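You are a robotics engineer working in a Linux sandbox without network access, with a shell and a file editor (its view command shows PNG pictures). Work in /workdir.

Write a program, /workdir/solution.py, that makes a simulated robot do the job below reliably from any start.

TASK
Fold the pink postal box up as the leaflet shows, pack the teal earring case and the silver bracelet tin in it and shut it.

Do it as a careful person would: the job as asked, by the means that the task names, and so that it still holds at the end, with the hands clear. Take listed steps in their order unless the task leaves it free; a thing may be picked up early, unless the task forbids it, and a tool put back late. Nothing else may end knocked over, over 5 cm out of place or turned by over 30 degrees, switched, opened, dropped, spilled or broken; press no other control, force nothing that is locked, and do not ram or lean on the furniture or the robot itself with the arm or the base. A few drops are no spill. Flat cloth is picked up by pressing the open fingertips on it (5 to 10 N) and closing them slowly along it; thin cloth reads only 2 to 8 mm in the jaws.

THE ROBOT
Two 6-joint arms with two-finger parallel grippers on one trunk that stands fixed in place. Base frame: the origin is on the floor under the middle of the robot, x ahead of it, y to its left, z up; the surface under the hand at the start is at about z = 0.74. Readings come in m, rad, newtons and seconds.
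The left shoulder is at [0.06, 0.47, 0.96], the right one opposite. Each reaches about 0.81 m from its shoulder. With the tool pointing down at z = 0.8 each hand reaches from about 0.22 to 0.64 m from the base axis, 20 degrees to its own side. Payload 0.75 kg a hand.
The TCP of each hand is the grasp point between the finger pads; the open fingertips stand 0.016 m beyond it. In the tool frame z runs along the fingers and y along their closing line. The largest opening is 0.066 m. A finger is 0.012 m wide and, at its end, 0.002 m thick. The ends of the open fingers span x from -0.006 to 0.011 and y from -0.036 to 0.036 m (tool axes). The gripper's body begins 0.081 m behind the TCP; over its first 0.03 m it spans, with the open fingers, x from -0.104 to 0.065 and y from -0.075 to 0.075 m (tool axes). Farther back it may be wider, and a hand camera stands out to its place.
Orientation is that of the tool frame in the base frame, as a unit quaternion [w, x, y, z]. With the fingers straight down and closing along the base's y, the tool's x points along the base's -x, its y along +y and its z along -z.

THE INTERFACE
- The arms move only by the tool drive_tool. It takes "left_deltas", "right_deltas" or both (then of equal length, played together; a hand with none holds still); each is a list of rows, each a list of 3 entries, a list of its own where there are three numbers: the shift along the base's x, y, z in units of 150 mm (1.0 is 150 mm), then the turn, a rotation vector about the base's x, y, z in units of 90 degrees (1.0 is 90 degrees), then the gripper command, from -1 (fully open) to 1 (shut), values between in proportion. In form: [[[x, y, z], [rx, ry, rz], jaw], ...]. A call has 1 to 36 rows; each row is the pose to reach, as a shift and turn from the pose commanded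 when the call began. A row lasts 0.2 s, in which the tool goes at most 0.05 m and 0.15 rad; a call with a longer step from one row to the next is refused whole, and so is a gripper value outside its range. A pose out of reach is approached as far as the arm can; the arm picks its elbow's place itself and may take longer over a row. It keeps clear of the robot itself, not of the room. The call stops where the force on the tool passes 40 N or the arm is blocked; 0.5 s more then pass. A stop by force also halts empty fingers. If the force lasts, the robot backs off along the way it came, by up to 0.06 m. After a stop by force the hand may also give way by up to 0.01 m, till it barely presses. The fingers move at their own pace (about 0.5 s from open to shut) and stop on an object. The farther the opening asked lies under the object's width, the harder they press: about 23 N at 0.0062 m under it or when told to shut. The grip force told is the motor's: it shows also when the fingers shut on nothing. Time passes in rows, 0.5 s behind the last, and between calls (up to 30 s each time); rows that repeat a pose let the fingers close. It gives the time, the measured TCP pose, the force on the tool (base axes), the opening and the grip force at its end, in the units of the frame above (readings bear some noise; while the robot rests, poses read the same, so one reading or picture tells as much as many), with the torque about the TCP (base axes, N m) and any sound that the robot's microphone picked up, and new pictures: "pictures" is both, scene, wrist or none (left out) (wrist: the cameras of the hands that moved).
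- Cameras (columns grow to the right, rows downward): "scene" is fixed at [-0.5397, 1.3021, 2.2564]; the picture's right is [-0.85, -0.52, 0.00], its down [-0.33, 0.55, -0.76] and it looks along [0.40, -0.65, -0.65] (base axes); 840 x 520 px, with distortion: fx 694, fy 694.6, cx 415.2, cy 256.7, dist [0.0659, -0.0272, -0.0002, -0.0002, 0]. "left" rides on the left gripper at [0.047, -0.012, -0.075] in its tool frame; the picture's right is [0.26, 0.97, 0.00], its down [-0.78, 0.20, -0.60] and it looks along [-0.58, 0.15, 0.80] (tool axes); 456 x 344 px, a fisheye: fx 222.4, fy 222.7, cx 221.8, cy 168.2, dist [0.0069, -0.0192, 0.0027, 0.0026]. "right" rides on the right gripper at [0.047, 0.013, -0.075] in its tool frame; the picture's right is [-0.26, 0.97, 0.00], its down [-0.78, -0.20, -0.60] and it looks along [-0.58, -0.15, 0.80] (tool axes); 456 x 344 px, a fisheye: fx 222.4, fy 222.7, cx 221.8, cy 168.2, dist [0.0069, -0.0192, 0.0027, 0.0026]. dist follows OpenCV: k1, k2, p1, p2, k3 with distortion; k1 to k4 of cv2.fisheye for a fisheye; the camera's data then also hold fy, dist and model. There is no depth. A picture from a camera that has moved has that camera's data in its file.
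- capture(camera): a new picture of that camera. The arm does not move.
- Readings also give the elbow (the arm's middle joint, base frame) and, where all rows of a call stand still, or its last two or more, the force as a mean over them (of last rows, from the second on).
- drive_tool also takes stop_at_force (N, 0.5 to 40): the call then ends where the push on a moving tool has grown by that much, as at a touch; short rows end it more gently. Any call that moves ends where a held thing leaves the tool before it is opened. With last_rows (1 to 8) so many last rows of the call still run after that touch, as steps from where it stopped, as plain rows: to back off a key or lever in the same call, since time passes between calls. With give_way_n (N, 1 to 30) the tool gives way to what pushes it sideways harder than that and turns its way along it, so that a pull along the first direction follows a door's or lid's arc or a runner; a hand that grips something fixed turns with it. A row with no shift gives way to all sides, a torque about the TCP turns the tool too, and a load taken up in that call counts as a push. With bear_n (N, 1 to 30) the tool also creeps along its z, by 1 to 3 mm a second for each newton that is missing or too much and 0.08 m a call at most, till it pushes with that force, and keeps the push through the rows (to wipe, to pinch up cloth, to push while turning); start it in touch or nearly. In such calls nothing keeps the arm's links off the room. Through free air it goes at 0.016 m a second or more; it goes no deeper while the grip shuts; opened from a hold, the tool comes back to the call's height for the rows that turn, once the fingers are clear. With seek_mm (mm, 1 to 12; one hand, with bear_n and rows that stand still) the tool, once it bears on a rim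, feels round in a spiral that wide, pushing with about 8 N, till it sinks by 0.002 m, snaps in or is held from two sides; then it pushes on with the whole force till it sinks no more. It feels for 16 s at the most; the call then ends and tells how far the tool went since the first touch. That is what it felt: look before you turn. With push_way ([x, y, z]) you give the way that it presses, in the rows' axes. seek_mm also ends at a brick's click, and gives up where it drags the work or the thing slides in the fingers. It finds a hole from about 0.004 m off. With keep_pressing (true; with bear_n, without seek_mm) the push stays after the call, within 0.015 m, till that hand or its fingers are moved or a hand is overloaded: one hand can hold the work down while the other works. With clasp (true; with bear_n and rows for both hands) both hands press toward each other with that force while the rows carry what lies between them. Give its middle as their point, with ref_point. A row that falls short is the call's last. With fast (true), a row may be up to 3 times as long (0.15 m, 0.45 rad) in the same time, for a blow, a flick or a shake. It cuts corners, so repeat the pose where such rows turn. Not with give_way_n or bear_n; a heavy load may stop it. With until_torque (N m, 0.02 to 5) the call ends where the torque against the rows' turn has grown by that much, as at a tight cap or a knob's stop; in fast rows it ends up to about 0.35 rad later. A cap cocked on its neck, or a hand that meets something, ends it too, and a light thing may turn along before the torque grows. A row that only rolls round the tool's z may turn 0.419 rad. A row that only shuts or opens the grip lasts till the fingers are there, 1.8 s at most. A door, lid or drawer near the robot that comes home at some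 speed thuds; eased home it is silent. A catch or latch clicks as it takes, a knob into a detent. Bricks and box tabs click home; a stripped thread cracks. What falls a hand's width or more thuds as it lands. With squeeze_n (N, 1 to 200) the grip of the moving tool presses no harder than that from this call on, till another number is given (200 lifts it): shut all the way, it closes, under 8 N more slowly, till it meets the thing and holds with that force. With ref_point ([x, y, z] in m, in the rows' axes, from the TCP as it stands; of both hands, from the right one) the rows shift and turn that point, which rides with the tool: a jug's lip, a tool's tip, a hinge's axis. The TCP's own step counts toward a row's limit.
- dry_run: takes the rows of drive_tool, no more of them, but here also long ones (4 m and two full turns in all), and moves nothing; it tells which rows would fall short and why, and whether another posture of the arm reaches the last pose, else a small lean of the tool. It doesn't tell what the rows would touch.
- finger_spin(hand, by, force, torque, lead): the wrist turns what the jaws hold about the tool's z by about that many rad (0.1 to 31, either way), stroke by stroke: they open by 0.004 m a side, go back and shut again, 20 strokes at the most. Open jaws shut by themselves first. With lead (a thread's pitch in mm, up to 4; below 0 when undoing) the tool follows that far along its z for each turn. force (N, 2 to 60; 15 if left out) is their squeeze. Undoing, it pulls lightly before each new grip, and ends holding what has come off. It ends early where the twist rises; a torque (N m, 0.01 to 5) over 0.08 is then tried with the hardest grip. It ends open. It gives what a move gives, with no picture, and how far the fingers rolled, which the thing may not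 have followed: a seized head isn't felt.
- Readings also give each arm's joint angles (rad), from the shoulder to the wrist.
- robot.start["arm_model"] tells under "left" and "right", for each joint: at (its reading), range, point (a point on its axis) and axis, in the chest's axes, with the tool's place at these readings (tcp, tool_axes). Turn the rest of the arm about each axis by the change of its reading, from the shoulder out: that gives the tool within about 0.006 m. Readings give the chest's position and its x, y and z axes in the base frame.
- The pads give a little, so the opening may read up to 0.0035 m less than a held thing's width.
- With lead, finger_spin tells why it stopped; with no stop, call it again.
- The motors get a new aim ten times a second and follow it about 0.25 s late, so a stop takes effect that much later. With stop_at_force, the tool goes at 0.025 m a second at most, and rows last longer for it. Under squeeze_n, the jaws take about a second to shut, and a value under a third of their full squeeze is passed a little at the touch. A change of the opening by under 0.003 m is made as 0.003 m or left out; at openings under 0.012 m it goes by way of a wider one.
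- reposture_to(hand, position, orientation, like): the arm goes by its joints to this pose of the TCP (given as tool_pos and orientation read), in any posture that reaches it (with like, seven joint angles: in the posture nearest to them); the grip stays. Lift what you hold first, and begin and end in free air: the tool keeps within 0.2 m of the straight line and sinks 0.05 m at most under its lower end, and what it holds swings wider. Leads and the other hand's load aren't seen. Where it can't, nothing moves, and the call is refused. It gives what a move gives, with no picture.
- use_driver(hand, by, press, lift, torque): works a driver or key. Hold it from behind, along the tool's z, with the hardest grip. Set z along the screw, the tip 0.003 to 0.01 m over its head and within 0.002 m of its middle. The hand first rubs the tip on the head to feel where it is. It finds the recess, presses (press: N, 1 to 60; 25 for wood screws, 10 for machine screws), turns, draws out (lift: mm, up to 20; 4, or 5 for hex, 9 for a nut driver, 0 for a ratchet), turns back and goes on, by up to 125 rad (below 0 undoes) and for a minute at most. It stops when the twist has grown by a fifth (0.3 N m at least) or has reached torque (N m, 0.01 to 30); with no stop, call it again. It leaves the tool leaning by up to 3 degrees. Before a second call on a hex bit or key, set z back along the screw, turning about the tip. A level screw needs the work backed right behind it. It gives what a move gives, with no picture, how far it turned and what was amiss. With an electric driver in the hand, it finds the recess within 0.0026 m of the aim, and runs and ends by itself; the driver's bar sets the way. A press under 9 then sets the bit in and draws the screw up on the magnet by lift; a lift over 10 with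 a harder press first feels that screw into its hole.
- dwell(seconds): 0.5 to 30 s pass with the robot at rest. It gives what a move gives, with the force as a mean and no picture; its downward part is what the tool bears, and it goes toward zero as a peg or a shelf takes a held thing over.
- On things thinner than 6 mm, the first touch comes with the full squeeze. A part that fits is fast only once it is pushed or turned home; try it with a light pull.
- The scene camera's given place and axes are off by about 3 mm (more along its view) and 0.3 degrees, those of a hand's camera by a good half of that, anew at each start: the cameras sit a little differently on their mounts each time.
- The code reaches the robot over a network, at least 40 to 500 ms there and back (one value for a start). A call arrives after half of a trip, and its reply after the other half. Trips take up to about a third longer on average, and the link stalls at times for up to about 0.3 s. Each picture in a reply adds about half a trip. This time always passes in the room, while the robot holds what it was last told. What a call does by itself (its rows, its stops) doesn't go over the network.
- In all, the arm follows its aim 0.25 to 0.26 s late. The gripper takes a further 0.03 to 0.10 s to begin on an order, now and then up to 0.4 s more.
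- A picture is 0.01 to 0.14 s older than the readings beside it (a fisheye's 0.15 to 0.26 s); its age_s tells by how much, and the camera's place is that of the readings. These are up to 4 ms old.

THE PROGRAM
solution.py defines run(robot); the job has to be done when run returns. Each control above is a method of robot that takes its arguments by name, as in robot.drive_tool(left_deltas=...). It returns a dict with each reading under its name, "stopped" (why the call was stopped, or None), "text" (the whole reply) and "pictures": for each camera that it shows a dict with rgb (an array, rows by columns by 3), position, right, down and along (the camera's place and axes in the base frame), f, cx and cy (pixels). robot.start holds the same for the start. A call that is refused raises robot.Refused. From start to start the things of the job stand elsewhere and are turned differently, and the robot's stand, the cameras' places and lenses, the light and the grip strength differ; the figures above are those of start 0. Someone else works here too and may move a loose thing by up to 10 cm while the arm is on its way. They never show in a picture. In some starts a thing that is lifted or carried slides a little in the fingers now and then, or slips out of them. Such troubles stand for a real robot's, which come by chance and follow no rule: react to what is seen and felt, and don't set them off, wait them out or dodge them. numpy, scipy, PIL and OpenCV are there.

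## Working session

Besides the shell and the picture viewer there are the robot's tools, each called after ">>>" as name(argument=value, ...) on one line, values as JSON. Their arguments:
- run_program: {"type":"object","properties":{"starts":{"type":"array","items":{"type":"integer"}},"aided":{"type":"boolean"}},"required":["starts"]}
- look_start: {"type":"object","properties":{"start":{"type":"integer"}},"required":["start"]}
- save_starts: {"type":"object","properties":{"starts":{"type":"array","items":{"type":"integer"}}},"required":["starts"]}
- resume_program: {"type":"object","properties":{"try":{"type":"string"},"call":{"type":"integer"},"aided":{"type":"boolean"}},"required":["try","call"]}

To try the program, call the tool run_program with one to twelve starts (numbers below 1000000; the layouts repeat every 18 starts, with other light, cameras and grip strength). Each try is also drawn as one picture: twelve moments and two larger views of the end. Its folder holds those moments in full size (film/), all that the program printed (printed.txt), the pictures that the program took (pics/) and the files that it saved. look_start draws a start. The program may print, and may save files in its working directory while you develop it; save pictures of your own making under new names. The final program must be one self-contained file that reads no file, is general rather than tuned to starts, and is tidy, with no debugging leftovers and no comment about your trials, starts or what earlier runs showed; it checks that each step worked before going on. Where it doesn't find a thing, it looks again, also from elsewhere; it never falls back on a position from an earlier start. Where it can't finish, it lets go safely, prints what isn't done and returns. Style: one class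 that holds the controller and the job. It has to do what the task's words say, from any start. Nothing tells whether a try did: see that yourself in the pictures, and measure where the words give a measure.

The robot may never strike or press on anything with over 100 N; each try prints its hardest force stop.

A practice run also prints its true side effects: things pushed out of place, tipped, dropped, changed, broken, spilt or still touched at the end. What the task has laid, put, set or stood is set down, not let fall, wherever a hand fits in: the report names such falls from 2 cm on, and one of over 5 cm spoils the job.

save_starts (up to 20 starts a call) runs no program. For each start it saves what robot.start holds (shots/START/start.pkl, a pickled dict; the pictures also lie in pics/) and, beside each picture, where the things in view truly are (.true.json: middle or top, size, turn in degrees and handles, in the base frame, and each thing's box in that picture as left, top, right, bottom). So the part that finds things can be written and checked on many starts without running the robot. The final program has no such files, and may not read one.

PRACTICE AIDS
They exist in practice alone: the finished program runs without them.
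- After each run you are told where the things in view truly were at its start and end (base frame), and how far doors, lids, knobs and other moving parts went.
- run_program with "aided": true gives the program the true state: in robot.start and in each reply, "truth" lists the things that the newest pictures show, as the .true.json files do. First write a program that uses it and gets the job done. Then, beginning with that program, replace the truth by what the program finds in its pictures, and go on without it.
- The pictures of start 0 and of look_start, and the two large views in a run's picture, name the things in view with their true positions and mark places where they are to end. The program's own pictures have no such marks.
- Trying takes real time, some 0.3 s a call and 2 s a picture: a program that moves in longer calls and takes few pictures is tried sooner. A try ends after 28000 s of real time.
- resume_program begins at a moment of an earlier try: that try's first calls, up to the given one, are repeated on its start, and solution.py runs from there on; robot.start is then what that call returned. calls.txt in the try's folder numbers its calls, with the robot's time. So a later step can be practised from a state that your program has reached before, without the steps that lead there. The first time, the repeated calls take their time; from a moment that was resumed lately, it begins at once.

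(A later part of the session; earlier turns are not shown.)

```bash
cd /workdir; cat src/a_view.py src/b_arm.py
```

```text
def camera_pose(pic):
    u, _, v = np.linalg.svd(np.column_stack([pic['right'], pic['down'], pic['along']]))
    return pose(pic['position'], u @ v)


def rims(step=.006):
    """Points along the panels' rims: panel's number, place, outward direction, and the crease's number (0: cut)."""
    rows = []
    for k, name in enumerate(NAMES):
        joined = [k] + [j for j, child in enumerate(NAMES) if PANELS[child][0] == name]
        for a, b in zip(OUTLINES[name], np.roll(OUTLINES[name], -1, 0)):
            middle = apply(CREASES[name], np.r_[(a + b) / 2, 0])
            on = [j for j in joined if j and abs(apply(inv(CREASES[NAMES[j]]), middle)[0]) < 1e-4]
            n, out = int(np.linalg.norm(b - a) / step), unit(b - a)[::-1] * [1, -1]
            rows += [(k, *(a + (b - a) * (i + .5) / n), 0, *out, 0, max(on, default=0)) for i in range(n)]
    rows = np.array(rows)
    return rows[:, 0].astype(int), rows[:, 1:4], rows[:, 4:7], rows[:, 7].astype(int)


def fences(outline):
    """The half planes of a convex outline, padded to eight."""
    out = unit(np.roll(outline, -1, 0) - outline)[:, ::-1] * [1, -1]
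    return np.resize(np.c_[out, -(out * outline).sum(1)], (8, 3))


def lineage(name):
    return {name} | lineage(PANELS[name][0]) if name else set()


RIM_PANEL, RIM_POINT, RIM_OUT, RIM_CREASE = rims()
FENCES = np.array([fences(OUTLINES[name]) for name in NAMES])
MOVED_BY = np.array([[crease in lineage(name) for crease in NAMES[1:]] for name in NAMES])
FINE_OUTLINES = [np.c_[np.linspace(o, np.roll(o, -1, 0), 4, False, axis=1).reshape(-1, 2), np.zeros(4 * len(o))]
                 for o in OUTLINES.values()]


def box_frames(box, angles):
    return box @ np.array(list(panel_frames(angles).values()))


def first_hit(frames, eye, P, margin=0.):
    """For rays from the eye through points: the first panel met (-1: none), and how far beyond the point."""
    R, origin = frames[:, :3, :3], frames[:, :3, 3]
    e, d = np.einsum('kij,ki->kj', R, eye - origin), unit(P - eye) @ R
    t = (np.sign(e[:, 2:]) * CARD / 2 - e[:, 2:]) / (d[..., 2] + 1e-12)
    at = e[:, None, :2] + t[..., None] * d[..., :2]
    inside = (at @ np.swapaxes(FENCES[..., :2], 1, 2) + FENCES[:, None, :, 2]).max(-1) < margin
    t = np.where(inside & (t > 0), t, np.inf)
    return np.where(np.isfinite(t.min(0)), t.argmin(0), -1), t.min(0) - np.linalg.norm(P - eye, axis=1)


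class View:
    """A wrist picture, the pose of its camera, and what its colours tell."""

    def __init__(self, pic, T):
        self.pic, self.T = pic, T
        rgb = cv2.GaussianBlur(pic['rgb'].astype(np.float32), (0, 0), .7)
        level = rgb.mean(-1)
        self.red, self.blue = ((rgb[..., k] - rgb[..., 1]) / (level + 20) for k in (0, 2))
        self.pink, self.light = self.blue + .6 * self.red, np.log(level + 10)
        self.wood = np.clip((-.12 - self.blue + .15 * self.red) / .06, 0, 1)
        self.card = np.clip((self.pink - .025) / .05, -1, 1) * (rgb.min(-1) < 235)
        self.dark = (level < .4 * np.percentile(level, 80)) & (self.red < .25)
        self.hidden = np.zeros(level.shape, np.uint8)
        self.cover = cv2.dilate(cv2.morphologyEx(np.uint8(self.dark), cv2.MORPH_OPEN, np.ones((5, 5))), np.ones((5, 5)))

    def project(self, P, T=None):
        T = self.T if T is None else T
        Q, k = (np.asarray(P) - T[:3, 3]) @ T[:3, :3], self.pic['dist']
        r = np.hypot(Q[..., 0], Q[..., 1]) + 1e-12
        a = np.arctan2(r, Q[..., 2])
        b = np.minimum(a * a, 2)
        s = a * (1 + b * (k[0] + b * (k[1] + b * (k[2] + b * k[3])))) / r
        return Q[..., :2] * s[..., None] * (self.pic['f'], self.pic['fy']) + (self.pic['cx'], self.pic['cy'])

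    @staticmethod
    def read(image, uv, outside=0.):
        flat = np.float32(uv).reshape(-1, 2)
        grid = np.resize(flat, (len(flat) // 4096 + 1, min(len(flat), 4096), 2))
        out = cv2.remap(np.float32(image), grid, None, cv2.INTER_LINEAR, borderValue=[outside] * 4)
        return out.reshape((-1,) + image.shape[2:])[:len(flat)].reshape(uv.shape[:-1] + image.shape[2:])

    def fill(self, image, P, T=None, value=1):
        cv2.fillPoly(image, [np.int32(self.project(P, T) * 8)], value, shift=3)

    def hide_robot(self, fingers, P, r):
        """Leave out the own fingers, the other arm's balls and the black corners."""
        for finger in fingers:
            cv2.fillConvexPoly(self.hidden, cv2.convexHull(np.int32(self.project(finger))), 1)
        for uv, size in zip(self.project(P), self.pic['f'] * (r + .004) / np.linalg.norm(P - self.T[:3, 3], axis=1)):
            cv2.circle(self.hidden, (int(uv[0]), int(uv[1])), int(1.1 * size), 1, -1)
        v, u = np.indices(self.hidden.shape)
        self.hidden = cv2.dilate(self.hidden | (np.hypot(u - self.pic['cx'], v - self.pic['cy']) > 222), np.ones((7, 7)))
        self.cover |= self.hidden

    def overlap(self, frames, T):
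        """Pink minus other pixels within the box's outline."""
        mask = np.zeros_like(self.hidden)
        for frame, outline in zip(frames, FINE_OUTLINES):
            self.fill(mask, apply(frame, outline), T)
        return self.card[mask > self.cover].sum()

    def edges(self, frames, T):
        """The box's edges that show from T: rim numbers, points, pixels, normals in the picture, and which end the pink."""
        eye, R = T[:3, 3], frames[RIM_PANEL, :3, :3]
        P = (R @ RIM_POINT[..., None])[..., 0] + frames[RIM_PANEL, :3, 3]
        out, ray = (R @ RIM_OUT[..., None])[..., 0], unit(P - eye)
        face = -np.sign((ray * R[..., 2]).sum(1))[:, None] * R[..., 2]
        P = P + face * CARD / 2
        across = unit(np.cross(np.cross(out, face), ray))
        across *= np.sign((across * out).sum(1))[:, None]
        pixel = np.linalg.norm(P - eye, axis=1) / self.pic['f']
        own, _ = first_hit(frames, eye, P - out * .002)
        beyond, depth = first_hit(frames, eye, P + across * (2 * pixel + CARD)[:, None], .001)
        parallel = np.abs((frames[beyond, :3, 2] * face).sum(1)) > .9
        level = parallel & (np.abs(((P - frames[beyond, :3, 3]) * face).sum(1)) < .004) & (beyond >= 0)
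        band = (RIM_CREASE == 0) & (-(ray * out).sum(1) * CARD > 1.5 * pixel)
        uv = self.project(P, T)
        i = np.flatnonzero((own == RIM_PANEL) & (-(ray * face).sum(1) > .1) & ~level & ((beyond < 0) | band | ~parallel)
                           & ((depth > -.01) | (RIM_CREASE > 0)) & (self.read(self.cover, uv, 1) == 0))
        along = unit(self.project(P[i] + np.cross(out[i], face[i]) * 1e-4, T) - uv[i])[:, ::-1] * [1, -1]
        normal = along * np.sign(((self.project(P[i] + across[i] * 1e-4, T) - uv[i]) * along).sum(1))[:, None]
        return i, P[i], uv[i], normal, ((beyond < 0) | band)[i]

    def steps(self, uv, normal, ends, reach):
        """How well the picture shows each edge at offsets along its normal."""
        offsets = np.arange(-reach - 1.5, reach + 1.6, .5)
        at = uv[:, None, None] + normal[:, None, None] * offsets[:, None, None] \
            + (normal[:, ::-1] * [1, -1])[:, None, None] * np.arange(-3, 4, 1.5)[:, None]
        seen = self.read(np.dstack([self.pink, self.light, 1. - self.cover]), at).mean(2)
        inner, outer = (seen[:, :-6] + seen[:, 1:-5]) / 2, (seen[:, 6:] + seen[:, 5:-1]) / 2
        drop = (inner[..., 0] - outer[..., 0]) / .12 * np.clip((inner[..., 0] + .02) / .05, 0, 1)
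        shade = np.abs(inner[..., 1] - outer[..., 1]) / .25 * (np.minimum(inner[..., 0], outer[..., 0]) > .02)
        return offsets[3:-3], np.where(ends[:, None], drop, shade) * (np.minimum(inner[..., 2], outer[..., 2]) > .99)


def fit_box(views, box, angles, doubt, rounds=7):
    """Fit the box's edges to views. 'doubt' holds how far x, y, yaw, each angle and each camera may be off (m, rad)."""
    n, start = len(NAMES) + 2, np.radians([angles[name] for name in NAMES[1:]])
    x = np.zeros(len(doubt))
    for k in range(rounds + 1):
        B = box @ nudge(np.r_[x[:2], 0, 0, 0, x[2]])
        bent = dict(zip(NAMES[1:], np.degrees(start + x[3:n])))
        frames, cameras = box_frames(B, bent), [shifted(v.T, d) for v, d in zip(views, x[n:].reshape(-1, 6))]
        rows = []
        for j, (view, T) in enumerate(zip(views, cameras)):
            i, P, uv, normal, ends = view.edges(frames, T)
            if not len(i):
                continue
            g = np.stack([((view.project(P + 1e-5 * e, T) - uv) * normal).sum(1) for e in np.eye(3)], 1) / 1e-5
            J = np.zeros((len(i), len(x)))
            J[:, :3] = np.c_[g @ box[:3, :2], np.cross(P - B[:3, 3], g)[:, 2]]
            J[:, 3:n] = -(np.cross(P[:, None] - frames[1:, :3, 3], g[:, None]) * frames[1:, :3, 1]).sum(2) * MOVED_BY[RIM_PANEL[i]]
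            J[:, n + 6 * j:n + 6 * j + 6] = -np.c_[g, np.cross(P - T[:3, 3], g)]
            width = np.clip(np.linalg.norm(J * doubt, axis=1), 2, 16) * .6 ** k + 1
            offsets, strength = view.steps(uv, normal, ends, np.ceil(2.2 * width.max()))
            peak = (strength[:, 1:-1] >= strength[:, :-2]) & (strength[:, 1:-1] > strength[:, 2:])
            merit = peak * np.tanh(strength[:, 1:-1]) * np.exp(-.5 * (offsets[1:-1] / width[:, None] / 1.3) ** 2)
            best = merit.argmax(1) + 1
            a, b, c = (strength[np.arange(len(i)), best + d] for d in (-1, 0, 1))
            found = (merit.max(1) > .05) & (b > .35)
            rows.append((J, offsets[best] + np.clip((a - c) / (a - 2 * b + c - 1e-9), -1, 1) / 4,
                         found * np.minimum(b, 1) * np.where(ends, 1, .4), width, ends))
        if not rows:
            return Fit(box, angles, cameras, -np.inf, 0., 0, np.diag(doubt ** -2.))
        J, error, weight, width, ends = map(np.concatenate, zip(*rows))
        step = np.zeros(len(x))
        for scale in (1.5, .7, .5, .5):
            w = weight / (1 + ((error - J @ step) / (scale * width)) ** 2) / (1.5 * width) ** 2
            info = (J.T * w) @ J + np.diag(doubt ** -2.)
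            step = np.linalg.solve(info, (J.T * w) @ error - x / doubt ** 2)
        x += step
    hit = (weight > 0) & (np.abs(error) < 1.5)
    score = sum(v.overlap(frames, T) for v, T in zip(views, cameras)) / 30 + (hit - np.where(ends, .6, .4)).sum()
    return Fit(B, bent, cameras, score, hit[ends].sum() / max(ends.sum(), 1), hit.sum(), info)


class BoxPacker:
    def __init__(self, robot):
        self.robot, self.now = robot, robot.start
        chest, model = np.array(self.now['chest position']), robot.start['arm_model']
        self.shoulder = {h: chest + model[h]['point'][1] for h in HANDS}
        self.limits = np.array(model['right']['range'])[JOINTS]
        self.mount = {h: inv(self.reading(h)) @ camera_pose(self.now['pictures'][h]) for h in HANDS}
        self.cmd = {h: self.reading(h) for h in HANDS}       # pose last sent to the robot
        self.aim = {h: self.joints(h) for h in HANDS}        # joint angles that it was meant to give
        self.width = {h: OPEN for h in HANDS}
        self.push = {h: np.zeros(3) for h in HANDS}
        self.bias = {h: np.zeros(6) for h in HANDS}
        self.lag = {h: np.zeros(6) for h in HANDS}
        self.calib = {h: np.zeros(20) for h in HANDS}        # joint offsets, sag, arm's foot, camera's seat
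        self.held = {h: None for h in HANDS}                 # where a hand holds the box down
        self.views, self.blocks = [], []
        self.box, self.angles = None, {name: 0. for name in LINKS}

    # ---------------------------------------------------------------- kinematics

    def call(self, name, **args):
        reply = getattr(self.robot, name)(**args)
        if 'left_tool_pos' in reply:
            self.now = reply
        return reply

    def reading(self, h):
        q = self.now[h + '_orientation']
        return pose(self.now[h + '_tool_pos'], Rotation.from_quat([*q[1:], q[0]]).as_matrix())

    def joints(self, h):
        return np.array(self.now[h + '_joint angles'])[JOINTS]

    def fk(self, h, q):
        s = SIDE[h]
        Rz = rot(EZ * s * q[0])
        a, b = q[1] + BEND, q[1] + q[2]
        wrist = Rz @ [UPPER * np.sin(a) + FORE * np.sin(b), 0, UPPER * np.cos(a) + FORE * np.cos(b)]
        R = Rz @ rot(EY * b) @ rot(EZ * s * q[3]) @ rot(EY * q[4]) @ rot(EZ * s * q[5])
        return pose(self.shoulder[h] + wrist + HAND * R[:, 2], R)

    def ik(self, h, T):
        """Joint angles for an array of poses; the elbow stops at straight where they are too far."""
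        w = T[..., :3, 3] - HAND * T[..., :3, 2] - self.shoulder[h]
        c = np.clip(((w * w).sum(-1) - UPPER ** 2 - FORE ** 2) / (2 * UPPER * FORE), -1, 1)
        elbow = np.arccos(c)
        a = np.arctan2(np.hypot(w[..., 0], w[..., 1]), w[..., 2]) - np.arctan2(FORE * np.sin(elbow), UPPER + FORE * c)
        yaw = np.arctan2(w[..., 1], w[..., 0])
        cy, sy, cb, sb = np.cos(yaw), np.sin(yaw), np.cos(a + elbow), np.sin(a + elbow)
        forearm = np.stack([cy * cb, sy * cb, -sb, -sy, cy, 0 * cy, cy * sb, sy * sb, cb], -1)
        W = forearm.reshape(yaw.shape + (3, 3)) @ T[..., :3, :3]
        s = SIDE[h]
        return np.stack([s * yaw, a - BEND, elbow + BEND, s * np.arctan2(W[..., 1, 2], W[..., 0, 2]),
                         np.arccos(np.clip(W[..., 2, 2], -1, 1)), s * np.arctan2(W[..., 2, 1], -W[..., 2, 0])], -1)

    def jacobian(self, h, q):
        """Motion of the fingertips per joint, a row each."""
        tip = apply(self.fk(h, q), EZ * TIP)
        return np.array([apply(self.fk(h, q + 1e-4 * e), EZ * TIP) - tip for e in np.eye(6)]) / 1e-4

    def true_pose(self, h, q, c=None):
        c = self.calib[h] if c is None else c
        reach = UPPER * np.sin(q[1] + BEND) + FORE * np.sin(q[1] + q[2])
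        sag = np.array([0, c[6] * (reach - .5), c[7] * (np.sin(q[1] + q[2]) - .8), 0, 0, 0])
        S = pose(self.shoulder[h])
        return S @ nudge(c[8:14]) @ inv(S) @ self.fk(h, q + c[:6] + sag)

    def tool(self, h):
        """Where the tool truly is now."""
        q = self.joints(h)
        return shifted(self.true_pose(h, q), gap(self.reading(h), self.fk(h, q)))

    def solve(self, h, T):
        """Joint readings at which the tool truly is at T."""
        q = self.ik(h, T)
        for _ in range(2):
            q = self.ik(h, shifted(T, gap(self.fk(h, q), self.true_pose(h, q))))
        return q

    @staticmethod
    def sag(q):
        """The command beyond q that bears the arm's weight."""
        b = q[1] + q[2]
        hand = np.sin(b) * np.cos(q[4]) + np.cos(b) * np.sin(q[4]) * np.cos(q[3])
        shoulder = .042 * UPPER * np.sin(q[1] + BEND) + .0135 * np.sin(b) + .004 * hand
        return -np.array([0, shoulder, .0095 * np.sin(b) + .002 * hand, 0, .004 * hand, 0])

    # ---------------------------------------------------------------- motion

    def rows_for(self, h, steps):
        """Commands that lead through steps of (joints, opening, push) in spite of sag and friction."""
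        rows, last = [], self.cmd[h]
        for i, (q, width, push) in enumerate(steps):
            step = q - self.aim[h]
            share = np.clip(np.abs(step) / .002, 0, 1)
            self.lag[h] = self.lag[h] * (1 - share) + share * np.sign(step) * BAND
            resting = i == len(steps) - 1 and i > 1 and steps[i - 2][0] is q
            load = self.jacobian(h, q) @ push / STIFF if push.any() else 0
            T = self.fk(h, q + self.lag[h] * (not resting) + self.sag(q) + self.bias[h] + load)
            d = gap(T, last)
            n = int(max(np.linalg.norm(d[:3]) / .049, np.linalg.norm(d[3:]) / .147)) + 1
            rows += [(shifted(last, d * j / n), width) for j in range(1, n + 1)]
            last, self.aim[h], self.push[h] = T, q, push
        return rows

    def send(self, tracks, **options):
        """One call that plays rows of (commanded pose, opening)."""
        for h, rows in tracks.items():
            deltas = [(gap(T, self.cmd[h]), width) for T, width in rows]
            options[h + '_deltas'] = [[(d[:3] / .15).tolist(), (d[3:] / (np.pi / 2)).tolist(),
                                       float(np.clip(1 - 2 * width / OPEN, -1, 1))] for d, width in deltas]
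            self.cmd[h], self.width[h] = rows[-1]
        reply = self.call('drive_tool', **options)
        if reply['stopped']:
            self.cmd = {h: self.reading(h) for h in HANDS}
        return reply

    def play(self, tracks, **options):
        """Drive one or both arms through their steps."""
        tracks = {h: self.rows_for(h, steps) for h, steps in tracks.items()}
        while True:
            n = min(36, max(map(len, tracks.values())))
            idle = {h: [(self.cmd[h], self.width[h])] for h in HANDS if h not in tracks}
            last = all(len(rows) <= n for rows in tracks.values())
            reply = self.send({h: (rows + rows[-1:] * n)[:n] for h, rows in tracks.items()}, **(options if last else {}))
            stopped = reply['stopped'] or ''
            if 'left the tool' in stopped and not self.load:
                row = int(re.search(r'row (\d+)', stopped)[1])
                tracks = {h: rows[min(row, len(rows)) - 1:] for h, rows in {**tracks, **idle}.items()}
                tracks = {h: [(shifted(self.cmd[h], gap(rows[0][0], self.cmd[h]) / 2), rows[0][1])] + rows
                          for h, rows in tracks.items()}
            elif stopped or 'short' in reply['text']:
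                raise Stuck(stopped or 'the arm fell short')
            elif last:
                return reply
            else:
                tracks = {h: rows[n:] or rows[-1:] for h, rows in tracks.items()}

    def line(self, h, ways, speed):
        """Steps along straight lines through ways of (true pose, opening, push)."""
        steps, last = [], (self.true_pose(h, self.aim[h]), self.width[h], self.push[h])
        for T, width, push in ways:
            d = gap(T, last[0])
            n = int(max(np.linalg.norm(d[:3]) / (speed * .2), np.linalg.norm(d[3:]) / min(.12, speed * 2),
                        abs(width - last[1]) / (speed * .4))) + 1
            for t in np.arange(1, n + 1) / n:
                steps.append((self.solve(h, shifted(last[0], d * t)), last[1] + t * (width - last[1]),
                              last[2] + t * (push - last[2])))
            last = T, width, push
        return steps

    def follow(self, h, ways, speed=.08, rest=2, **options):
        steps = self.line(h, ways, speed)
        return self.play({h: steps + steps[-1:] * rest}, **options)

    def move(self, h, T, speed=.08, width=None, push=(0, 0, 0), **options):
        return self.follow(h, [(T, self.width[h] if width is None else width, np.array(push, float))], speed, **options)

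    def swing(self, h, postures, width=None):
        """Steps through postures by the joints."""
        qs = [self.aim[h]]
        for q in postures:
            q0 = qs[-1]
            n = int((np.abs(q - q0) / [.12, .12, .12, .14, .14, .2]).max()) + 2
            qs += [q0 + (q - q0) * (1 - np.cos(np.pi * i / n)) / 2 for i in range(1, n + 1)]
        steps = [(q, self.width[h] if width is None else width, np.zeros(3)) for q in qs[1:]]
        return steps + steps[-1:] * 2

    def command(self, h, T):
        """Go to a commanded pose by the robot's own means, which makes that command known."""
        x = Rotation.from_matrix(T[:3, :3]).as_quat()
        self.cmd[h] = T
        self.call('reposture_to', hand=h, position=T[:3, 3].tolist(), orientation=[x[3], *x[:3]],
                  like=np.insert(self.ik(h, T), 2, 0).tolist())

    def sync(self, h, q):
        self.aim[h], self.lag[h], self.bias[h], self.push[h] = q, np.zeros(6), np.zeros(6), np.zeros(3)
        self.command(h, self.fk(h, q + self.sag(q)))

    def settle(self, h, tol=1 * MM, tries=2):
        """In free air: correct what the arm is still off its aim."""
        q = self.aim[h]
        for _ in range(tries):
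            if np.linalg.norm(gap(self.fk(h, q), self.reading(h))[:3]) < tol:
                break
            at = self.ik(h, self.reading(h))
            self.bias[h] = np.clip(self.bias[h] + (q - at) * np.abs(self.lag[h] / BAND), -.02, .02)
            self.aim[h] = at
            self.play({h: [(q, self.width[h], np.zeros(3))] * 3})
        if np.linalg.norm(gap(self.fk(h, q), self.reading(h))[:3]) > 8 * MM:
            raise Stuck('the hand does not get to its place')
```

```bash
cd /workdir; cat src/c_plan.py
```

```text
    # ---------------------------------------------------------------- planning

    def balls(self, h, T, width):
        """Middles and radii of the balls that stand for hand and forearm at an array of poses."""
        local = BALLS[:, :3] + np.multiply.outer(np.asarray(width) / 2, BALLS[:, 4:] * EY)
        hand = local @ np.swapaxes(T[..., :3, :3], -1, -2) + T[..., None, :3, 3]
        q = self.ik(h, T)
        yaw, a = SIDE[h] * q[..., 0], q[..., 1] + BEND
        elbow = self.shoulder[h] + UPPER * np.stack([np.cos(yaw) * np.sin(a), np.sin(yaw) * np.sin(a), np.cos(a)], -1)
        wrist = hand[..., -1:, :]
        forearm = wrist + np.array([[.18], [.36], [.55]]) * (elbow[..., None, :] - wrist)
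        return np.concatenate([hand, forearm], -2), np.r_[BALLS[:, 3], .04, .04, .04]

    def room_clearance(self, P, r):
        """Least distance of the balls from the robot's platform and the things that stand about."""
        d = box_distance(P, np.array([-1, -.62, .785]), np.array([.18, .62, .835])) - .012
        for T, low, high in self.blocks:
            d = np.minimum(d, box_distance(apply(inv(T), P), low, high))
        return (d - r).min(-1)

    def card_clearance(self, P, r, angles):
        d = P[..., 2] - TABLE - CARD
        for name, frame in panel_frames(angles).items():
            if frame[2, 2] < .999 or frame[2, 3] > CARD:
                low, high = np.r_[OUTLINES[name].min(0), -CARD / 2], np.r_[OUTLINES[name].max(0), CARD / 2]
                d = np.minimum(d, box_distance(apply(inv(self.box @ frame), P), low, high))
        return (d - r).min(-1)

    def posture_cost(self, q):
        """Zero for easy postures; grows toward full stretch, a straight wrist and the joints' ends."""
        room = np.minimum(q - self.limits[:, 0], self.limits[:, 1] - q).min(-1)
        return (np.maximum(0, .95 - q[..., 2]) / .3) ** 4 + (np.maximum(0, .7 - q[..., 4]) / .2) ** 4 \
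            + (np.maximum(0, .35 - room) / .15) ** 4

    def judge(self, h, T, widths, states, touching):
        """Cost of each of N paths of K poses. Balls nearer to the tip than 'touching' may meet the card."""
        q = self.ik(h, T)
        cost = self.posture_cost(q).max(1) + 100 * (np.abs(np.diff(q, axis=1)) > 2).any((1, 2))
        keep = np.flatnonzero(cost < 20)
        P, r = self.balls(h, T[keep], widths)
        far = np.r_[BALLS[:, 2] < TIP - touching, [True] * 3]
        card = np.min([self.card_clearance(P[:, k, far], r[far], a) for k, a in enumerate(states)], 0)
        room = self.room_clearance(P, r).min(1)
        cost[keep] += (np.maximum(0, .006 - card) / .005) ** 2 + (np.maximum(0, .02 - room) / .01) ** 2
        return cost

    @staticmethod
    def apart(A, ra, B, rb):
        """Least distances between each of the sets of balls A and each of B."""
        B, rb = B.reshape(-1, 3), np.tile(rb, len(B))
        out = []
        for a in A:
            d2 = (a * a).sum(1)[:, None] + (B * B).sum(1) - 2 * a @ B.T
            out.append((np.sqrt(np.maximum(d2, 0)) - ra[:, None]).min(0) - rb)
        return np.array(out)

    def crowding(self, h, T, widths, g, U, width):
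        """Cost of hand h's N paths against hand g's M poses."""
        (A, ra), (B, rb) = self.balls(h, T, widths), self.balls(g, U, width)
        A, ra = A.reshape(len(A), -1, 3), np.tile(ra, A.shape[1])
        d = self.apart(np.float32(A), np.float32(ra), np.float32(B), np.float32(rb)).reshape(len(A), len(B), -1).min(2)
        return (np.maximum(0, .035 - d) / .01) ** 2

    def holds(self, h, panel, spots):
        """Ways to press the shut fingers on a panel at spots (x, y in mm, cost), in the box frame."""
        toward = apply(inv(self.box), self.shoulder[h])
        grid = np.array(list(product(range(len(spots)), (10, 22, 34, 44, 54), range(-60, 61, 20), range(0, 360, 45))))
        spot = np.array(spots, float)[grid[:, 0]]
        P = np.c_[spot[:, :2] * MM, np.full(len(spot), CARD + .058 * (panel == 'top'))]
        away = np.degrees(np.arctan2(P[:, 1] - toward[1], P[:, 0] - toward[0]))
        R = turn(EZ, away + grid[:, 2]) @ turn(-EY, grid[:, 1]) @ DOWN @ turn(EZ, grid[:, 3])
        T, cost = by_tip(P, R), spot[:, 2] + (grid[:, 1] / 55) ** 2 + (grid[:, 2] / 120) ** 2
        if self.held[h] and self.held[h][0] == panel:
            at = apply(self.held[h][1], EZ * TIP)[:2] / MM
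            near = np.argmin(np.linalg.norm(spot[:, :2] - at, axis=1))
            if np.linalg.norm(spot[near, :2] - at) < 15:
                return np.r_[T, [self.held[h][1]]], np.r_[cost, spot[near, 2] - .5]
        return T, cost

    def choose(self, paths, costs, widths, states, touching, panel=None, spots=None, stroke=None, hands=HANDS):
        """The best of the paths (box frame), its hand, and a hold for the other hand."""
        best = (np.inf,)
        for h in hands:
            cost = costs + self.judge(h, self.box @ paths, widths, states, touching)
            top = np.argsort(cost)[:60]
            if cost[top[0]] >= min(best[0], 20):
                continue
            if spots is None:
                best = cost[top[0]], h, top[0], None
                continue
            g = OTHER[h]
            U, hold_cost = self.holds(g, panel, spots)
            hold_cost = hold_cost + self.judge(g, self.box @ np.stack([U, raised(U, .04)], 1), np.zeros(2), states[:1] * 2, .012)
            fair = np.argsort(hold_cost)[:700]
            fair = np.r_[fair[:40], fair[40::6]]
            W = np.repeat(self.box @ U[fair, None], len(states), 1)
            hold_cost = hold_cost[fair] + self.judge(g, W, np.zeros(len(states)), states, .012)
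            total = cost[top, None] + hold_cost + self.crowding(h, self.box @ paths[top], widths, g, W[:, 0], 0)
            askew = apply(inv(stroke.frame), U[fair, :3, 3] + TIP * U[fair, :3, 2])[:, 1] / MM - stroke.grid[top, :1]
            total += (askew / 35) ** 2 * (len(set(stroke.grid[:, 0])) > 1)
            i, j = np.unravel_index(np.argmin(total), total.shape)
            if total[i, j] < best[0]:
                best = total[i, j], h, top[i], (panel, U[fair[j]])
        self.planned = best
        if best[0] > 20:
            raise Stuck('no way for the hands to get at the box')
        return best[1:]

    def travel(self, h, T, width=None, **options):
        """Go through free air to the true pose T, round the box and the other arm."""
        self.let_go(h)
        goal, here = self.solve(h, T), self.aim[h]
        widest = max(self.width[h], width or 0)
        B, rb = self.balls(OTHER[h], self.true_pose(OTHER[h], self.aim[OTHER[h]]), self.width[OTHER[h]])

        def drawn(q, up, back):
            A = self.fk(h, q)
            return self.ik(h, pose(A[:3, 3] + EZ * up + back * unit((self.shoulder[h] - A[:3, 3]) * [1, 1, 0]), A[:3, :3]))

        best = (np.inf,)
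        for extra, via in enumerate(([], [drawn(here, .06, .03), drawn(goal, .06, .03)],
                                     [drawn(here, .1, .12), drawn(goal, .1, .12)],
                                     [drawn(here, .1, .03), PARK, drawn(goal, .1, .03)])):
            steps = self.swing(h, via + [goal], width)
            qs = np.array([step[0] for step in steps])
            P, r = self.balls(h, np.array([self.true_pose(h, q) for q in qs]), widest)
            d = np.min([self.room_clearance(P, r), self.card_clearance(P, r, self.angles),
                        self.apart(P, r, B[None], rb).min(1) - .01], 0)
            cost = .2 * extra + (max(0, min(.025, d[0], d[-1]) - d.min()) / .008) ** 2 + 10 * (qs[:, 4].min() < .35)
            if cost < best[0]:
                best = cost, steps
        return self.play({h: best[1]}, **options)

    def let_go(self, h):
        if self.held[h]:
            self.held[h] = None
            T = self.true_pose(h, self.aim[h])
            self.follow(h, [(raised(T, up), 0., np.zeros(3)) for up in (.002, .012, .08)], rest=0)

    def park(self, h):
        if np.abs(self.aim[h] - PARK).max() > .1:
            self.travel(h, self.true_pose(h, PARK))

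    def hold(self, h, hold, force):
        """Press the box on the table with the shut fingers."""
        if self.held[h] and np.allclose(self.held[h][1], hold[1]):
            if force > 1 - self.push[h][2]:
                self.play({h: [(self.aim[h], 0., -force * EZ)] * 3})
            return
        T = self.box @ hold[1]
        self.make_room(OTHER[h], h, np.array([T, raised(T, .08)]), np.zeros(2))
        self.travel(h, raised(T, .08), 0.)
        self.move(h, raised(T, .008))
        self.settle(h, 2 * MM)
        self.move(h, T, .03, rest=1)
        self.move(h, T, push=-force * EZ, rest=3)
        self.held[h] = hold

    def make_room(self, g, h, path, widths):
        """Take hand g away if it stands in the way of hand h's path."""
        if self.crowding(h, path[None], widths, g, self.true_pose(g, self.aim[g])[None], self.width[g])[0, 0] > .3:
            self.park(g)
```

```bash
cd /workdir; cat src/d_fold.py
```

```text
    # ---------------------------------------------------------------- folding

    def run_stroke(self, h, ways, speed=.06, rest=2):
        """Follow ways of (pose, opening, push) that are given in the box frame."""
        return self.follow(h, [(self.box @ T, width, self.box[:3, :3] @ push) for T, width, push in ways], speed, rest)

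    def begin(self, name, stroke, marks, states, touching, panel, spots, force=22):
        """Choose hands and pose for a stroke, hold the box, and bring the free hand over its first mark."""
        ways = [mark() for mark in marks]
        states = [{**self.angles, **state} for state in states]
        h, i, hold = self.choose(np.stack([way[0] for way in ways], 1), stroke.costs, np.array([way[1] for way in ways]),
                                 states, touching, panel, spots, stroke)
        self.note(name, h, stroke.grid[i], hold)
        stroke.pick = i
        self.hold(OTHER[h], hold, force)
        T, width, _ = marks[0]()
        self.travel(h, self.box @ raised(T, .07), width)
        self.look(h)
        return h

    def tip(self, h, stroke):
        """Where the working fingertip is, in mm out from the stroke's crease and up."""
        T = inv(self.box @ stroke.frame) @ self.tool(h)
        return (T[:3, 3] - by_tip(np.zeros(3), T[:3, :3], stroke.y)[:3, 3])[::2] / MM

    def lift_edge(self, h, stroke, pivot, length, peak):
        """Slide a fingertip off the edge of flat card, push on that edge and take it up by friction."""
        edge = pivot + length
        stroke.offset = np.zeros(2)
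        self.run_stroke(h, [stroke.at(edge - 8, 12)])
        self.settle(h)
        self.run_stroke(h, [stroke.at(edge - 8, 1.5), stroke.at(edge - 8, 0, push=(0, -10))], .03, 3)
        top = self.tip(h, stroke)[1]
        for out in np.arange(edge, edge + 16, 2.):
            self.run_stroke(h, [stroke.at(out, top - 1.5, push=(2, -10))], .02, 1)
            level = self.tip(h, stroke)[1]
            if level < top - 1.6:
                break
        stroke.offset[1] = level + 1.5
        down = 4
        for _ in range(3):
            self.run_stroke(h, [stroke.at(edge, -1.5, push=(-7, -down))], .01, 3)
            out, up = self.tip(h, stroke)
            if up < level + .7 and out < edge + 3:
                break
            down += 3 if up > level + .7 else -3
        stroke.offset[0] = np.clip(out + 1 - edge, -4, 4)
        self.run_stroke(h, [stroke.at(edge, -1.5, push=(-7, 0))]
                        + [stroke.arc(a, length, 7 + a / 25, 0, pivot, 1.5) for a in np.linspace(4, peak, 9)], .04, 0)
        self.show('lift', h, stroke.y)
        self.run_stroke(h, [stroke.arc(peak, length + 20, pivot=pivot), stroke.arc(20, length + 24, pivot=pivot)])
        self.look(h)
        self.show('free', h, stroke.y)

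    def fold_flap(self, names, stations, panel, spots, peak, press):
        """Fold a flap that lies on the table over so far that it springs back to upright."""
        frame = CREASES[names[0]].copy()
        frame[:3, 3] = np.mean([CREASES[name][:3, 3] for name in names], 0)
        length = (OUTLINES[names[-1]][:, 0].max() + np.linalg.norm((CREASES[names[-1]] - frame)[:3, 3])) / MM
        stroke = Stroke(frame, stations, (10, 17, 3))
        angles = (0, 45, 90, (90 + peak) / 2, peak)
        h = self.begin(names[0], stroke, [lambda a=a: stroke.arc(a, length - 12 * (a > 0)) for a in angles],
                       [{name: a / len(names) for name in names} for a in angles], .08, panel, spots)
        for _ in range(4):
            if sum(self.angles[name] for name in names) < 10:
                self.lift_edge(h, stroke, 0, length, 50 + 10 * (len(names) - 1))
        if sum(self.angles[name] for name in names) < 10:
            raise Stuck('the flap does not come up')
        self.run_stroke(h, [stroke.at(length + 12, 3)])
        self.run_stroke(h, [stroke.at(length - 4, 3), stroke.at(length - 14, 10), stroke.arc(30, length - 16)], .04, 0)
        over = [stroke.arc(a, length - 12) for a in np.linspace(50, peak, 8)]
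        for _ in range(2 if press else 1):
            self.run_stroke(h, over + [stroke.arc(peak, length - 12, along=press)], .08, 8)
            self.show('over', h, stroke.y)
            self.run_stroke(h, over[::-1], .12, 0)
        self.run_stroke(h, [stroke.arc(50, length + 20), stroke.arc(70, length + 60)], .1)
        self.look(h)
        self.show('done', h, stroke.y)

    def carry(self, wall, target):
        """Take the box by a wall that stands and slide it to another place."""
        stroke = Stroke(CREASES[wall], (-30, 0, 30), (0, 10, -10))
        out = -3.4 if wall == 'front' else 35 / np.tan(np.radians(self.angles[wall]))
        move = inv(self.box) @ target

        def grip(up=0., width=40.):
            return stroke.at(out, 42 + up, width=width, finger=0, depth=16)

        paths = np.stack([grip(50)[0], grip()[0], move @ grip()[0], move @ grip(50)[0]], 1)
        h, i, _ = self.choose(paths, stroke.costs, np.full(4, .04), [self.angles] * 2, .06)
        stroke.pick = i
        self.note('carry', h, stroke.grid[i], None)
        self.park(OTHER[h])
        self.travel(h, self.box @ grip(50)[0], .04)
        self.look(h)
        self.run_stroke(h, [grip()])
        self.settle(h)
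        self.run_stroke(h, [grip(0, 0)], .1, 4)
        self.box = target
        self.run_stroke(h, [grip(2, 0)])
        self.settle(h)
        self.run_stroke(h, [grip(2), grip(60)], .1)
        self.look(h)
        self.show('moved', h)

    def fold_ear(self, name, peak=162, end=95):
        """Grip an ear from above and turn it about its crease till it lies on its side wall."""
        side = PANELS[name][0]
        stroke = Stroke(panel_frames({side: 85})[name], (0,), (0,), (-24, -16, -8, 0, 8, 16))
        up = np.sign(stroke.frame[2, 1])

        def grip(angle, width=0., height=0.):
            _, _, lean, flip = stroke.grid[stroke.pick].T
            R = turn(EZ, up * lean) @ turn(EX, 90 * up) @ turn(EZ, 90 + 90 * flip)
            T = pose(np.array([34, up * (8 + height), 0]) * MM - R @ np.array([4.5 * MM, 0, TIP]), R)
            return stroke.frame @ pose(R=turn(-EY, angle)) @ T, width * MM, np.zeros(3)

        start = self.angles[name]
        marks = np.linspace(start, peak, 6)
        h = self.begin(name, stroke, [lambda a=a: grip(a, 30 * (a == start)) for a in marks],
                       [{name: a, side: 85} for a in marks], .06,
                       'floor', [(x, y, 0) for x in (-50, -25, 0, 25, 50) for y in (-30, 0, 30)], 16)
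        self.run_stroke(h, [grip(start, 36, 30), grip(start, 36)], .1)
        self.settle(h, 2 * MM)
        self.run_stroke(h, [grip(start)], .1, 4)
        self.show('grip', h)
        over = [grip(a) for a in np.linspace(start, peak, 12)]
        self.run_stroke(h, over[:7], .1, 0)
        for _ in range(2):
            self.run_stroke(h, over[7:], .1, 10)
            self.show('over', h)
            self.run_stroke(h, over[:6:-1], .1, 0)
        self.run_stroke(h, [grip(end), grip(end, 20), grip(end, 20, 60)], .1)
        self.look(h)
        self.show('done', h)

    def raise_front(self):
        """Grip the standing inner wall and pull the front wall up by it."""
        stroke = Stroke(CREASES['front'], (-15, 0, 15), (0, 8, -8))

        def grip(front, width=0., up=0.):
            return stroke.at(58 * np.cos(np.radians(front)) + 2, 58 * np.sin(np.radians(front)) + 55 + up,
                             width=width, finger=0, depth=16)

        h = self.begin('front', stroke, [lambda: grip(0, OPEN / MM), lambda: grip(45), lambda: grip(88)],
                       [{'front': a, 'top': 90 - a, 'inner': 0} for a in (0, 45, 88)], .06, 'floor', FLOOR_BACK)
        self.run_stroke(h, [grip(0, OPEN / MM)], .1)
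        self.run_stroke(h, [grip(0)], .1, 4)
        self.show('grip', h)
        self.run_stroke(h, [grip(a, 0, -a / 30) for a in np.linspace(0, 97, 9)], .06, 4)
        self.show('up', h)
        self.run_stroke(h, [grip(75), grip(60), grip(50)], .08, 0)
        self.run_stroke(h, [grip(50, 20), grip(50, 20, 40)], .1)
        self.look(h)
        self.show('done', h)

    def lock_front(self):
        """Push the front wall upright, roll the inner wall over the ears and pinch its tabs into their slots."""
        stroke = Stroke(CREASES['front'], (-15, 0, 15), (0,))

        roll = [(115, 30, 45, 56), (52, 29, 45, 58), (42, 31, 45, 52), (33, 36, 45, 46), (18, 45, 42, 48), (2, 47, 35, 54),
                (3, 46, 19, 56), (4, 38, 8, 56), (4, 28, 2, 52), (3, 17, 0, 42), (2, 10, 0, 32), (2, 10, 0, 26)]
        marks = [lambda p=p: stroke.at(*p) for p in roll[:1] + roll[1::2]]
        states = [{}] + [{'front': f, 'top': t, 'inner': i} for f, t, i in ((55, 70, 6), (60, 80, 6), (90, 70, 6), (90, 90, 15), (90, 90, 60), (90, 90, 75))]
        h = self.begin('lock', stroke, marks, states, .085, 'floor', FLOOR_BACK)
        for p in roll:
            self.run_stroke(h, [stroke.at(*p)], .05, 1)
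            self.show('roll', h, stroke.y)
        for _ in range(2):
            self.run_stroke(h, [stroke.at(4, 5, 0, 28)], .05)
            self.settle(h)
            self.run_stroke(h, [stroke.at(-3.4, 5, 0, 0)], .05, 5)
            self.show('pinch', h)
        self.run_stroke(h, [stroke.at(14, 20, 0, 35), stroke.at(14, 110, 0, 35)], .08)
        self.look(h)
        self.show('done', h)

    def raise_back(self):
        """Grip the lid's flap and pull the back wall upright by it."""
        stroke = Stroke(CREASES['back'], (-20, 0, 20), (0,), (-25, -12, 0, 12, 25))
        flap = self.angles['flap']

        def grip(back, width=0., up=0.):
            a, bent = np.radians(back), flap + 15 - back / 2
            return stroke.at(171.3 * np.cos(a), 171.3 * np.sin(a), 90 - back - bent, width, finger=0, depth=-16 - up)

        marks = (0, 30, 55, 78)
        h = self.begin('back', stroke, [lambda a=a: grip(a, 50 * (a == 0)) for a in marks], [{'back': a} for a in marks], .08,
                       'floor', [(x, y, 0) for x in (-30, 0, 30) for y in (-10, 10)], 16)
        self.run_stroke(h, [grip(0, 50, 45), grip(0, 50)], .1)
        self.settle(h, 2 * MM)
        self.run_stroke(h, [grip(0)], .1, 4)
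        self.run_stroke(h, [grip(a) for a in np.linspace(0, 80, 12)], .08, 8)
        self.show('up', h)
        self.run_stroke(h, [grip(a) for a in np.linspace(70, 38, 4)], .08, 0)
        self.run_stroke(h, [grip(38, 30), grip(38, 30, 60)], .1)
        self.look(h)
        self.show('done', h)

    @staticmethod
    def lid_push(stroke, back, lid, s, ramp=45., force=0.):
        """Way with a fingertip on the lid's outer face, s mm from its crease."""
        a, b = np.radians(back), np.radians(back + lid)
        return stroke.at(58 * np.cos(a) + s * np.cos(b) + 2 * np.sin(b), 58 * np.sin(a) + s * np.sin(b) - 2 * np.cos(b),
                         ramp, 0, (-force * np.sin(b), force * np.cos(b)))

    def pack(self, name, x):
        """Take a thing by its sides and set it down on the box's floor."""
        item = inv(self.box) @ self.items[name]
        grid = np.array(list(product(range(0, 360, 90 if name == 'case' else 15), (90, 270), range(-30, 31, 10))), float)
        lean = DOWN @ turn(EY, grid[:, 2])
        pick = item @ by_tip(EZ * .003, turn(EZ, grid[:, 0]) @ lean)
        place = by_tip(np.array([x, 3, 6]) * MM, turn(EZ, grid[:, 1] + 90) @ lean)
        paths = np.stack([pick, raised(pick, .09), raised(place, .1), raised(place, .05), place], 1)
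        h, i, _ = self.choose(paths, (grid[:, 2] / 20) ** 2, np.array([OPEN, .056, .056, .056, .062]), [self.angles] * 5, .03)
        self.note('pack', h, grid[i], None)
        pick, place = self.box @ pick[i], self.box @ place[i]
        self.park(OTHER[h])
        self.travel(h, raised(pick, .06), OPEN)
        self.move(h, raised(pick, .025))
        self.settle(h)
        self.move(h, pick, .04)
        self.move(h, pick, width=0., speed=.3, rest=4)
        self.show('grip', h)
        self.load = name
        self.move(h, raised(pick, .09))
        self.show('up', h)
        self.travel(h, raised(place, .1))
        self.settle(h)
        self.move(h, raised(place, .008))
        self.settle(h)
        self.move(h, place, .02, push=(0, 0, -3))
        self.show('down', h)
        self.load = None
        self.move(h, place, width=.063, speed=.3, rest=3)
        self.move(h, raised(place, .12))
        self.look(h)
        self.show('done', h)

    def shut(self):
        """One hand pushes the lid over and backs the box; the other tucks the flap in behind the front wall."""
        stroke, tuck = Stroke(CREASES['back'], (-20, 0, 20), (0,)), Stroke(CREASES['front'], (-20, 0, 20), (35, 25, 45))

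        def push(*p):
            return self.lid_push(stroke, *p)

        def finger(lid, flap, radius=38.):
            a, b = np.radians(90 - lid), np.radians(90 - lid - flap)
            return tuck.at(-123 + 113.3 * np.cos(a) + radius * np.cos(b) - 3.5 * np.sin(b),
                           58 + 113.3 * np.sin(a) + radius * np.sin(b) + 3.5 * np.cos(b), width=0)

        back, bent, lid = self.angles['back'], self.angles['lid'], 58
        path = [(back - 10, bent, 135, 50), (back - 8, bent, 98, 55), (45, bent, 80, 55), (60, bent + 2, 55, 55, 1), (75, bent + 4, 48, 55, 2),
                (90, bent + 6, 46, 50, 4), (91, 25, 46, 45, 8), (91, 42, 52, 40, 7), (91, lid, 60, 38, 6)]
        ways = [push(*p) for p in path]
        h, stroke.pick, _ = self.choose(np.stack([w[0] for w in ways], 1), stroke.costs, np.array([w[1] for w in ways]),
                                        [self.angles] * 2 + [{**self.angles, 'back': p[0], 'lid': p[1]} for p in path[2:]], .1)
        self.note('shut', h, stroke.grid[stroke.pick], None)
        g = OTHER[h]
        marks = [(57, 20), (57, 50), (57, 80), (57, 100), (57, 112), (65, 113, 32), (73, 108, 24)]
        ways = [tuck.at(3, 51, 15, 0)] + [finger(*m) for m in marks]
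        _, tuck.pick, _ = self.choose(np.stack([w[0] for w in ways], 1), tuck.costs, np.zeros(len(ways)),
                                      [{**self.angles, 'back': 90, 'lid': m[0], 'flap': max(m[1], self.angles['flap'])} for m in marks[:1] + marks], .03, hands=(g,))
        self.note('tuck', g, tuck.grid[tuck.pick], None)
        self.park(h)
        self.travel(g, self.box @ tuck.at(30, 100, 15, 0)[0], 0.)
        self.run_stroke(g, [tuck.at(20, 51, 15, 0), tuck.at(3, 51, 15, 0)])
        self.settle(g)
        self.travel(h, self.box @ push(*path[0])[0], 0.)
        for p in path:
            self.run_stroke(h, [push(*p)], .08, 1)
            self.show('push', h)
        for _ in range(3):
            self.look(h)
            self.show('lid', h)
            if abs(self.angles['lid'] - 57) < 3:
                break
            lid += 57 - self.angles['lid']
            self.run_stroke(h, [push(91, lid, 60, 38, 3)], .04)
        self.show('left', g)
        self.tuck_flap(h, g, stroke, tuck)

    def tuck_flap(self, h, g, stroke, tuck):
        def push(*p):
            return self.lid_push(stroke, *p)

        def finger(lid, flap, radius=38., force=0.):
            a, b = np.radians(90 - lid), np.radians(90 - lid - flap)
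            return tuck.at(-123 + 113.3 * np.cos(a) + radius * np.cos(b) - 3.5 * np.sin(b),
                           58 + 113.3 * np.sin(a) + radius * np.sin(b) + 3.5 * np.cos(b), None, 0, (force * np.sin(b), -force * np.cos(b)))

        self.run_stroke(g, [tuck.at(50, 55, 15, 0), tuck.at(70, 130, 0, 0), finger(57, 20)])
        self.run_stroke(g, [finger(57, 50), finger(57, 80, 38, 4), finger(57, 100, 38, 5)], .05)
        self.look(g)
        self.show('tuck', g)
        self.run_stroke(g, [tuck.at(-9, 77, None, 0, (-5, 0))], .03)
        self.show('low', g)
        T, _, _ = push(91, 67, 60, 33)
        self.run_stroke(h, [(T, 0., -9 * EZ)], .02, 3)
        for out in np.arange(-11, -26, -2):
            self.look(g)
            self.show('step', g)
            self.show('step', h, cam=g)
            if self.angles['lid'] > 67.5:
                break
            self.run_stroke(g, [tuck.at(out, 77, None, 0, (-5, 0))], .02)
        self.run_stroke(g, [tuck.at(20, 90, width=0), tuck.at(30, 150, width=0)], .08)
        self.show('out', g)
        for p in ((80, 62, 28), (88, 66, 22), (94, 70, 20)):
            self.run_stroke(h, [(push(91, *p)[0], 0., -9 * EZ)], .04, 4)
            self.show('shut', h, cam=g)
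        self.run_stroke(h, [stroke.at(-70, 85, 20, 0), stroke.at(-50, 160, 20, 0)], .06)
        self.show('free', h)
        self.call('dwell', seconds=20)
        self.show('later', h, cam='left right')
```

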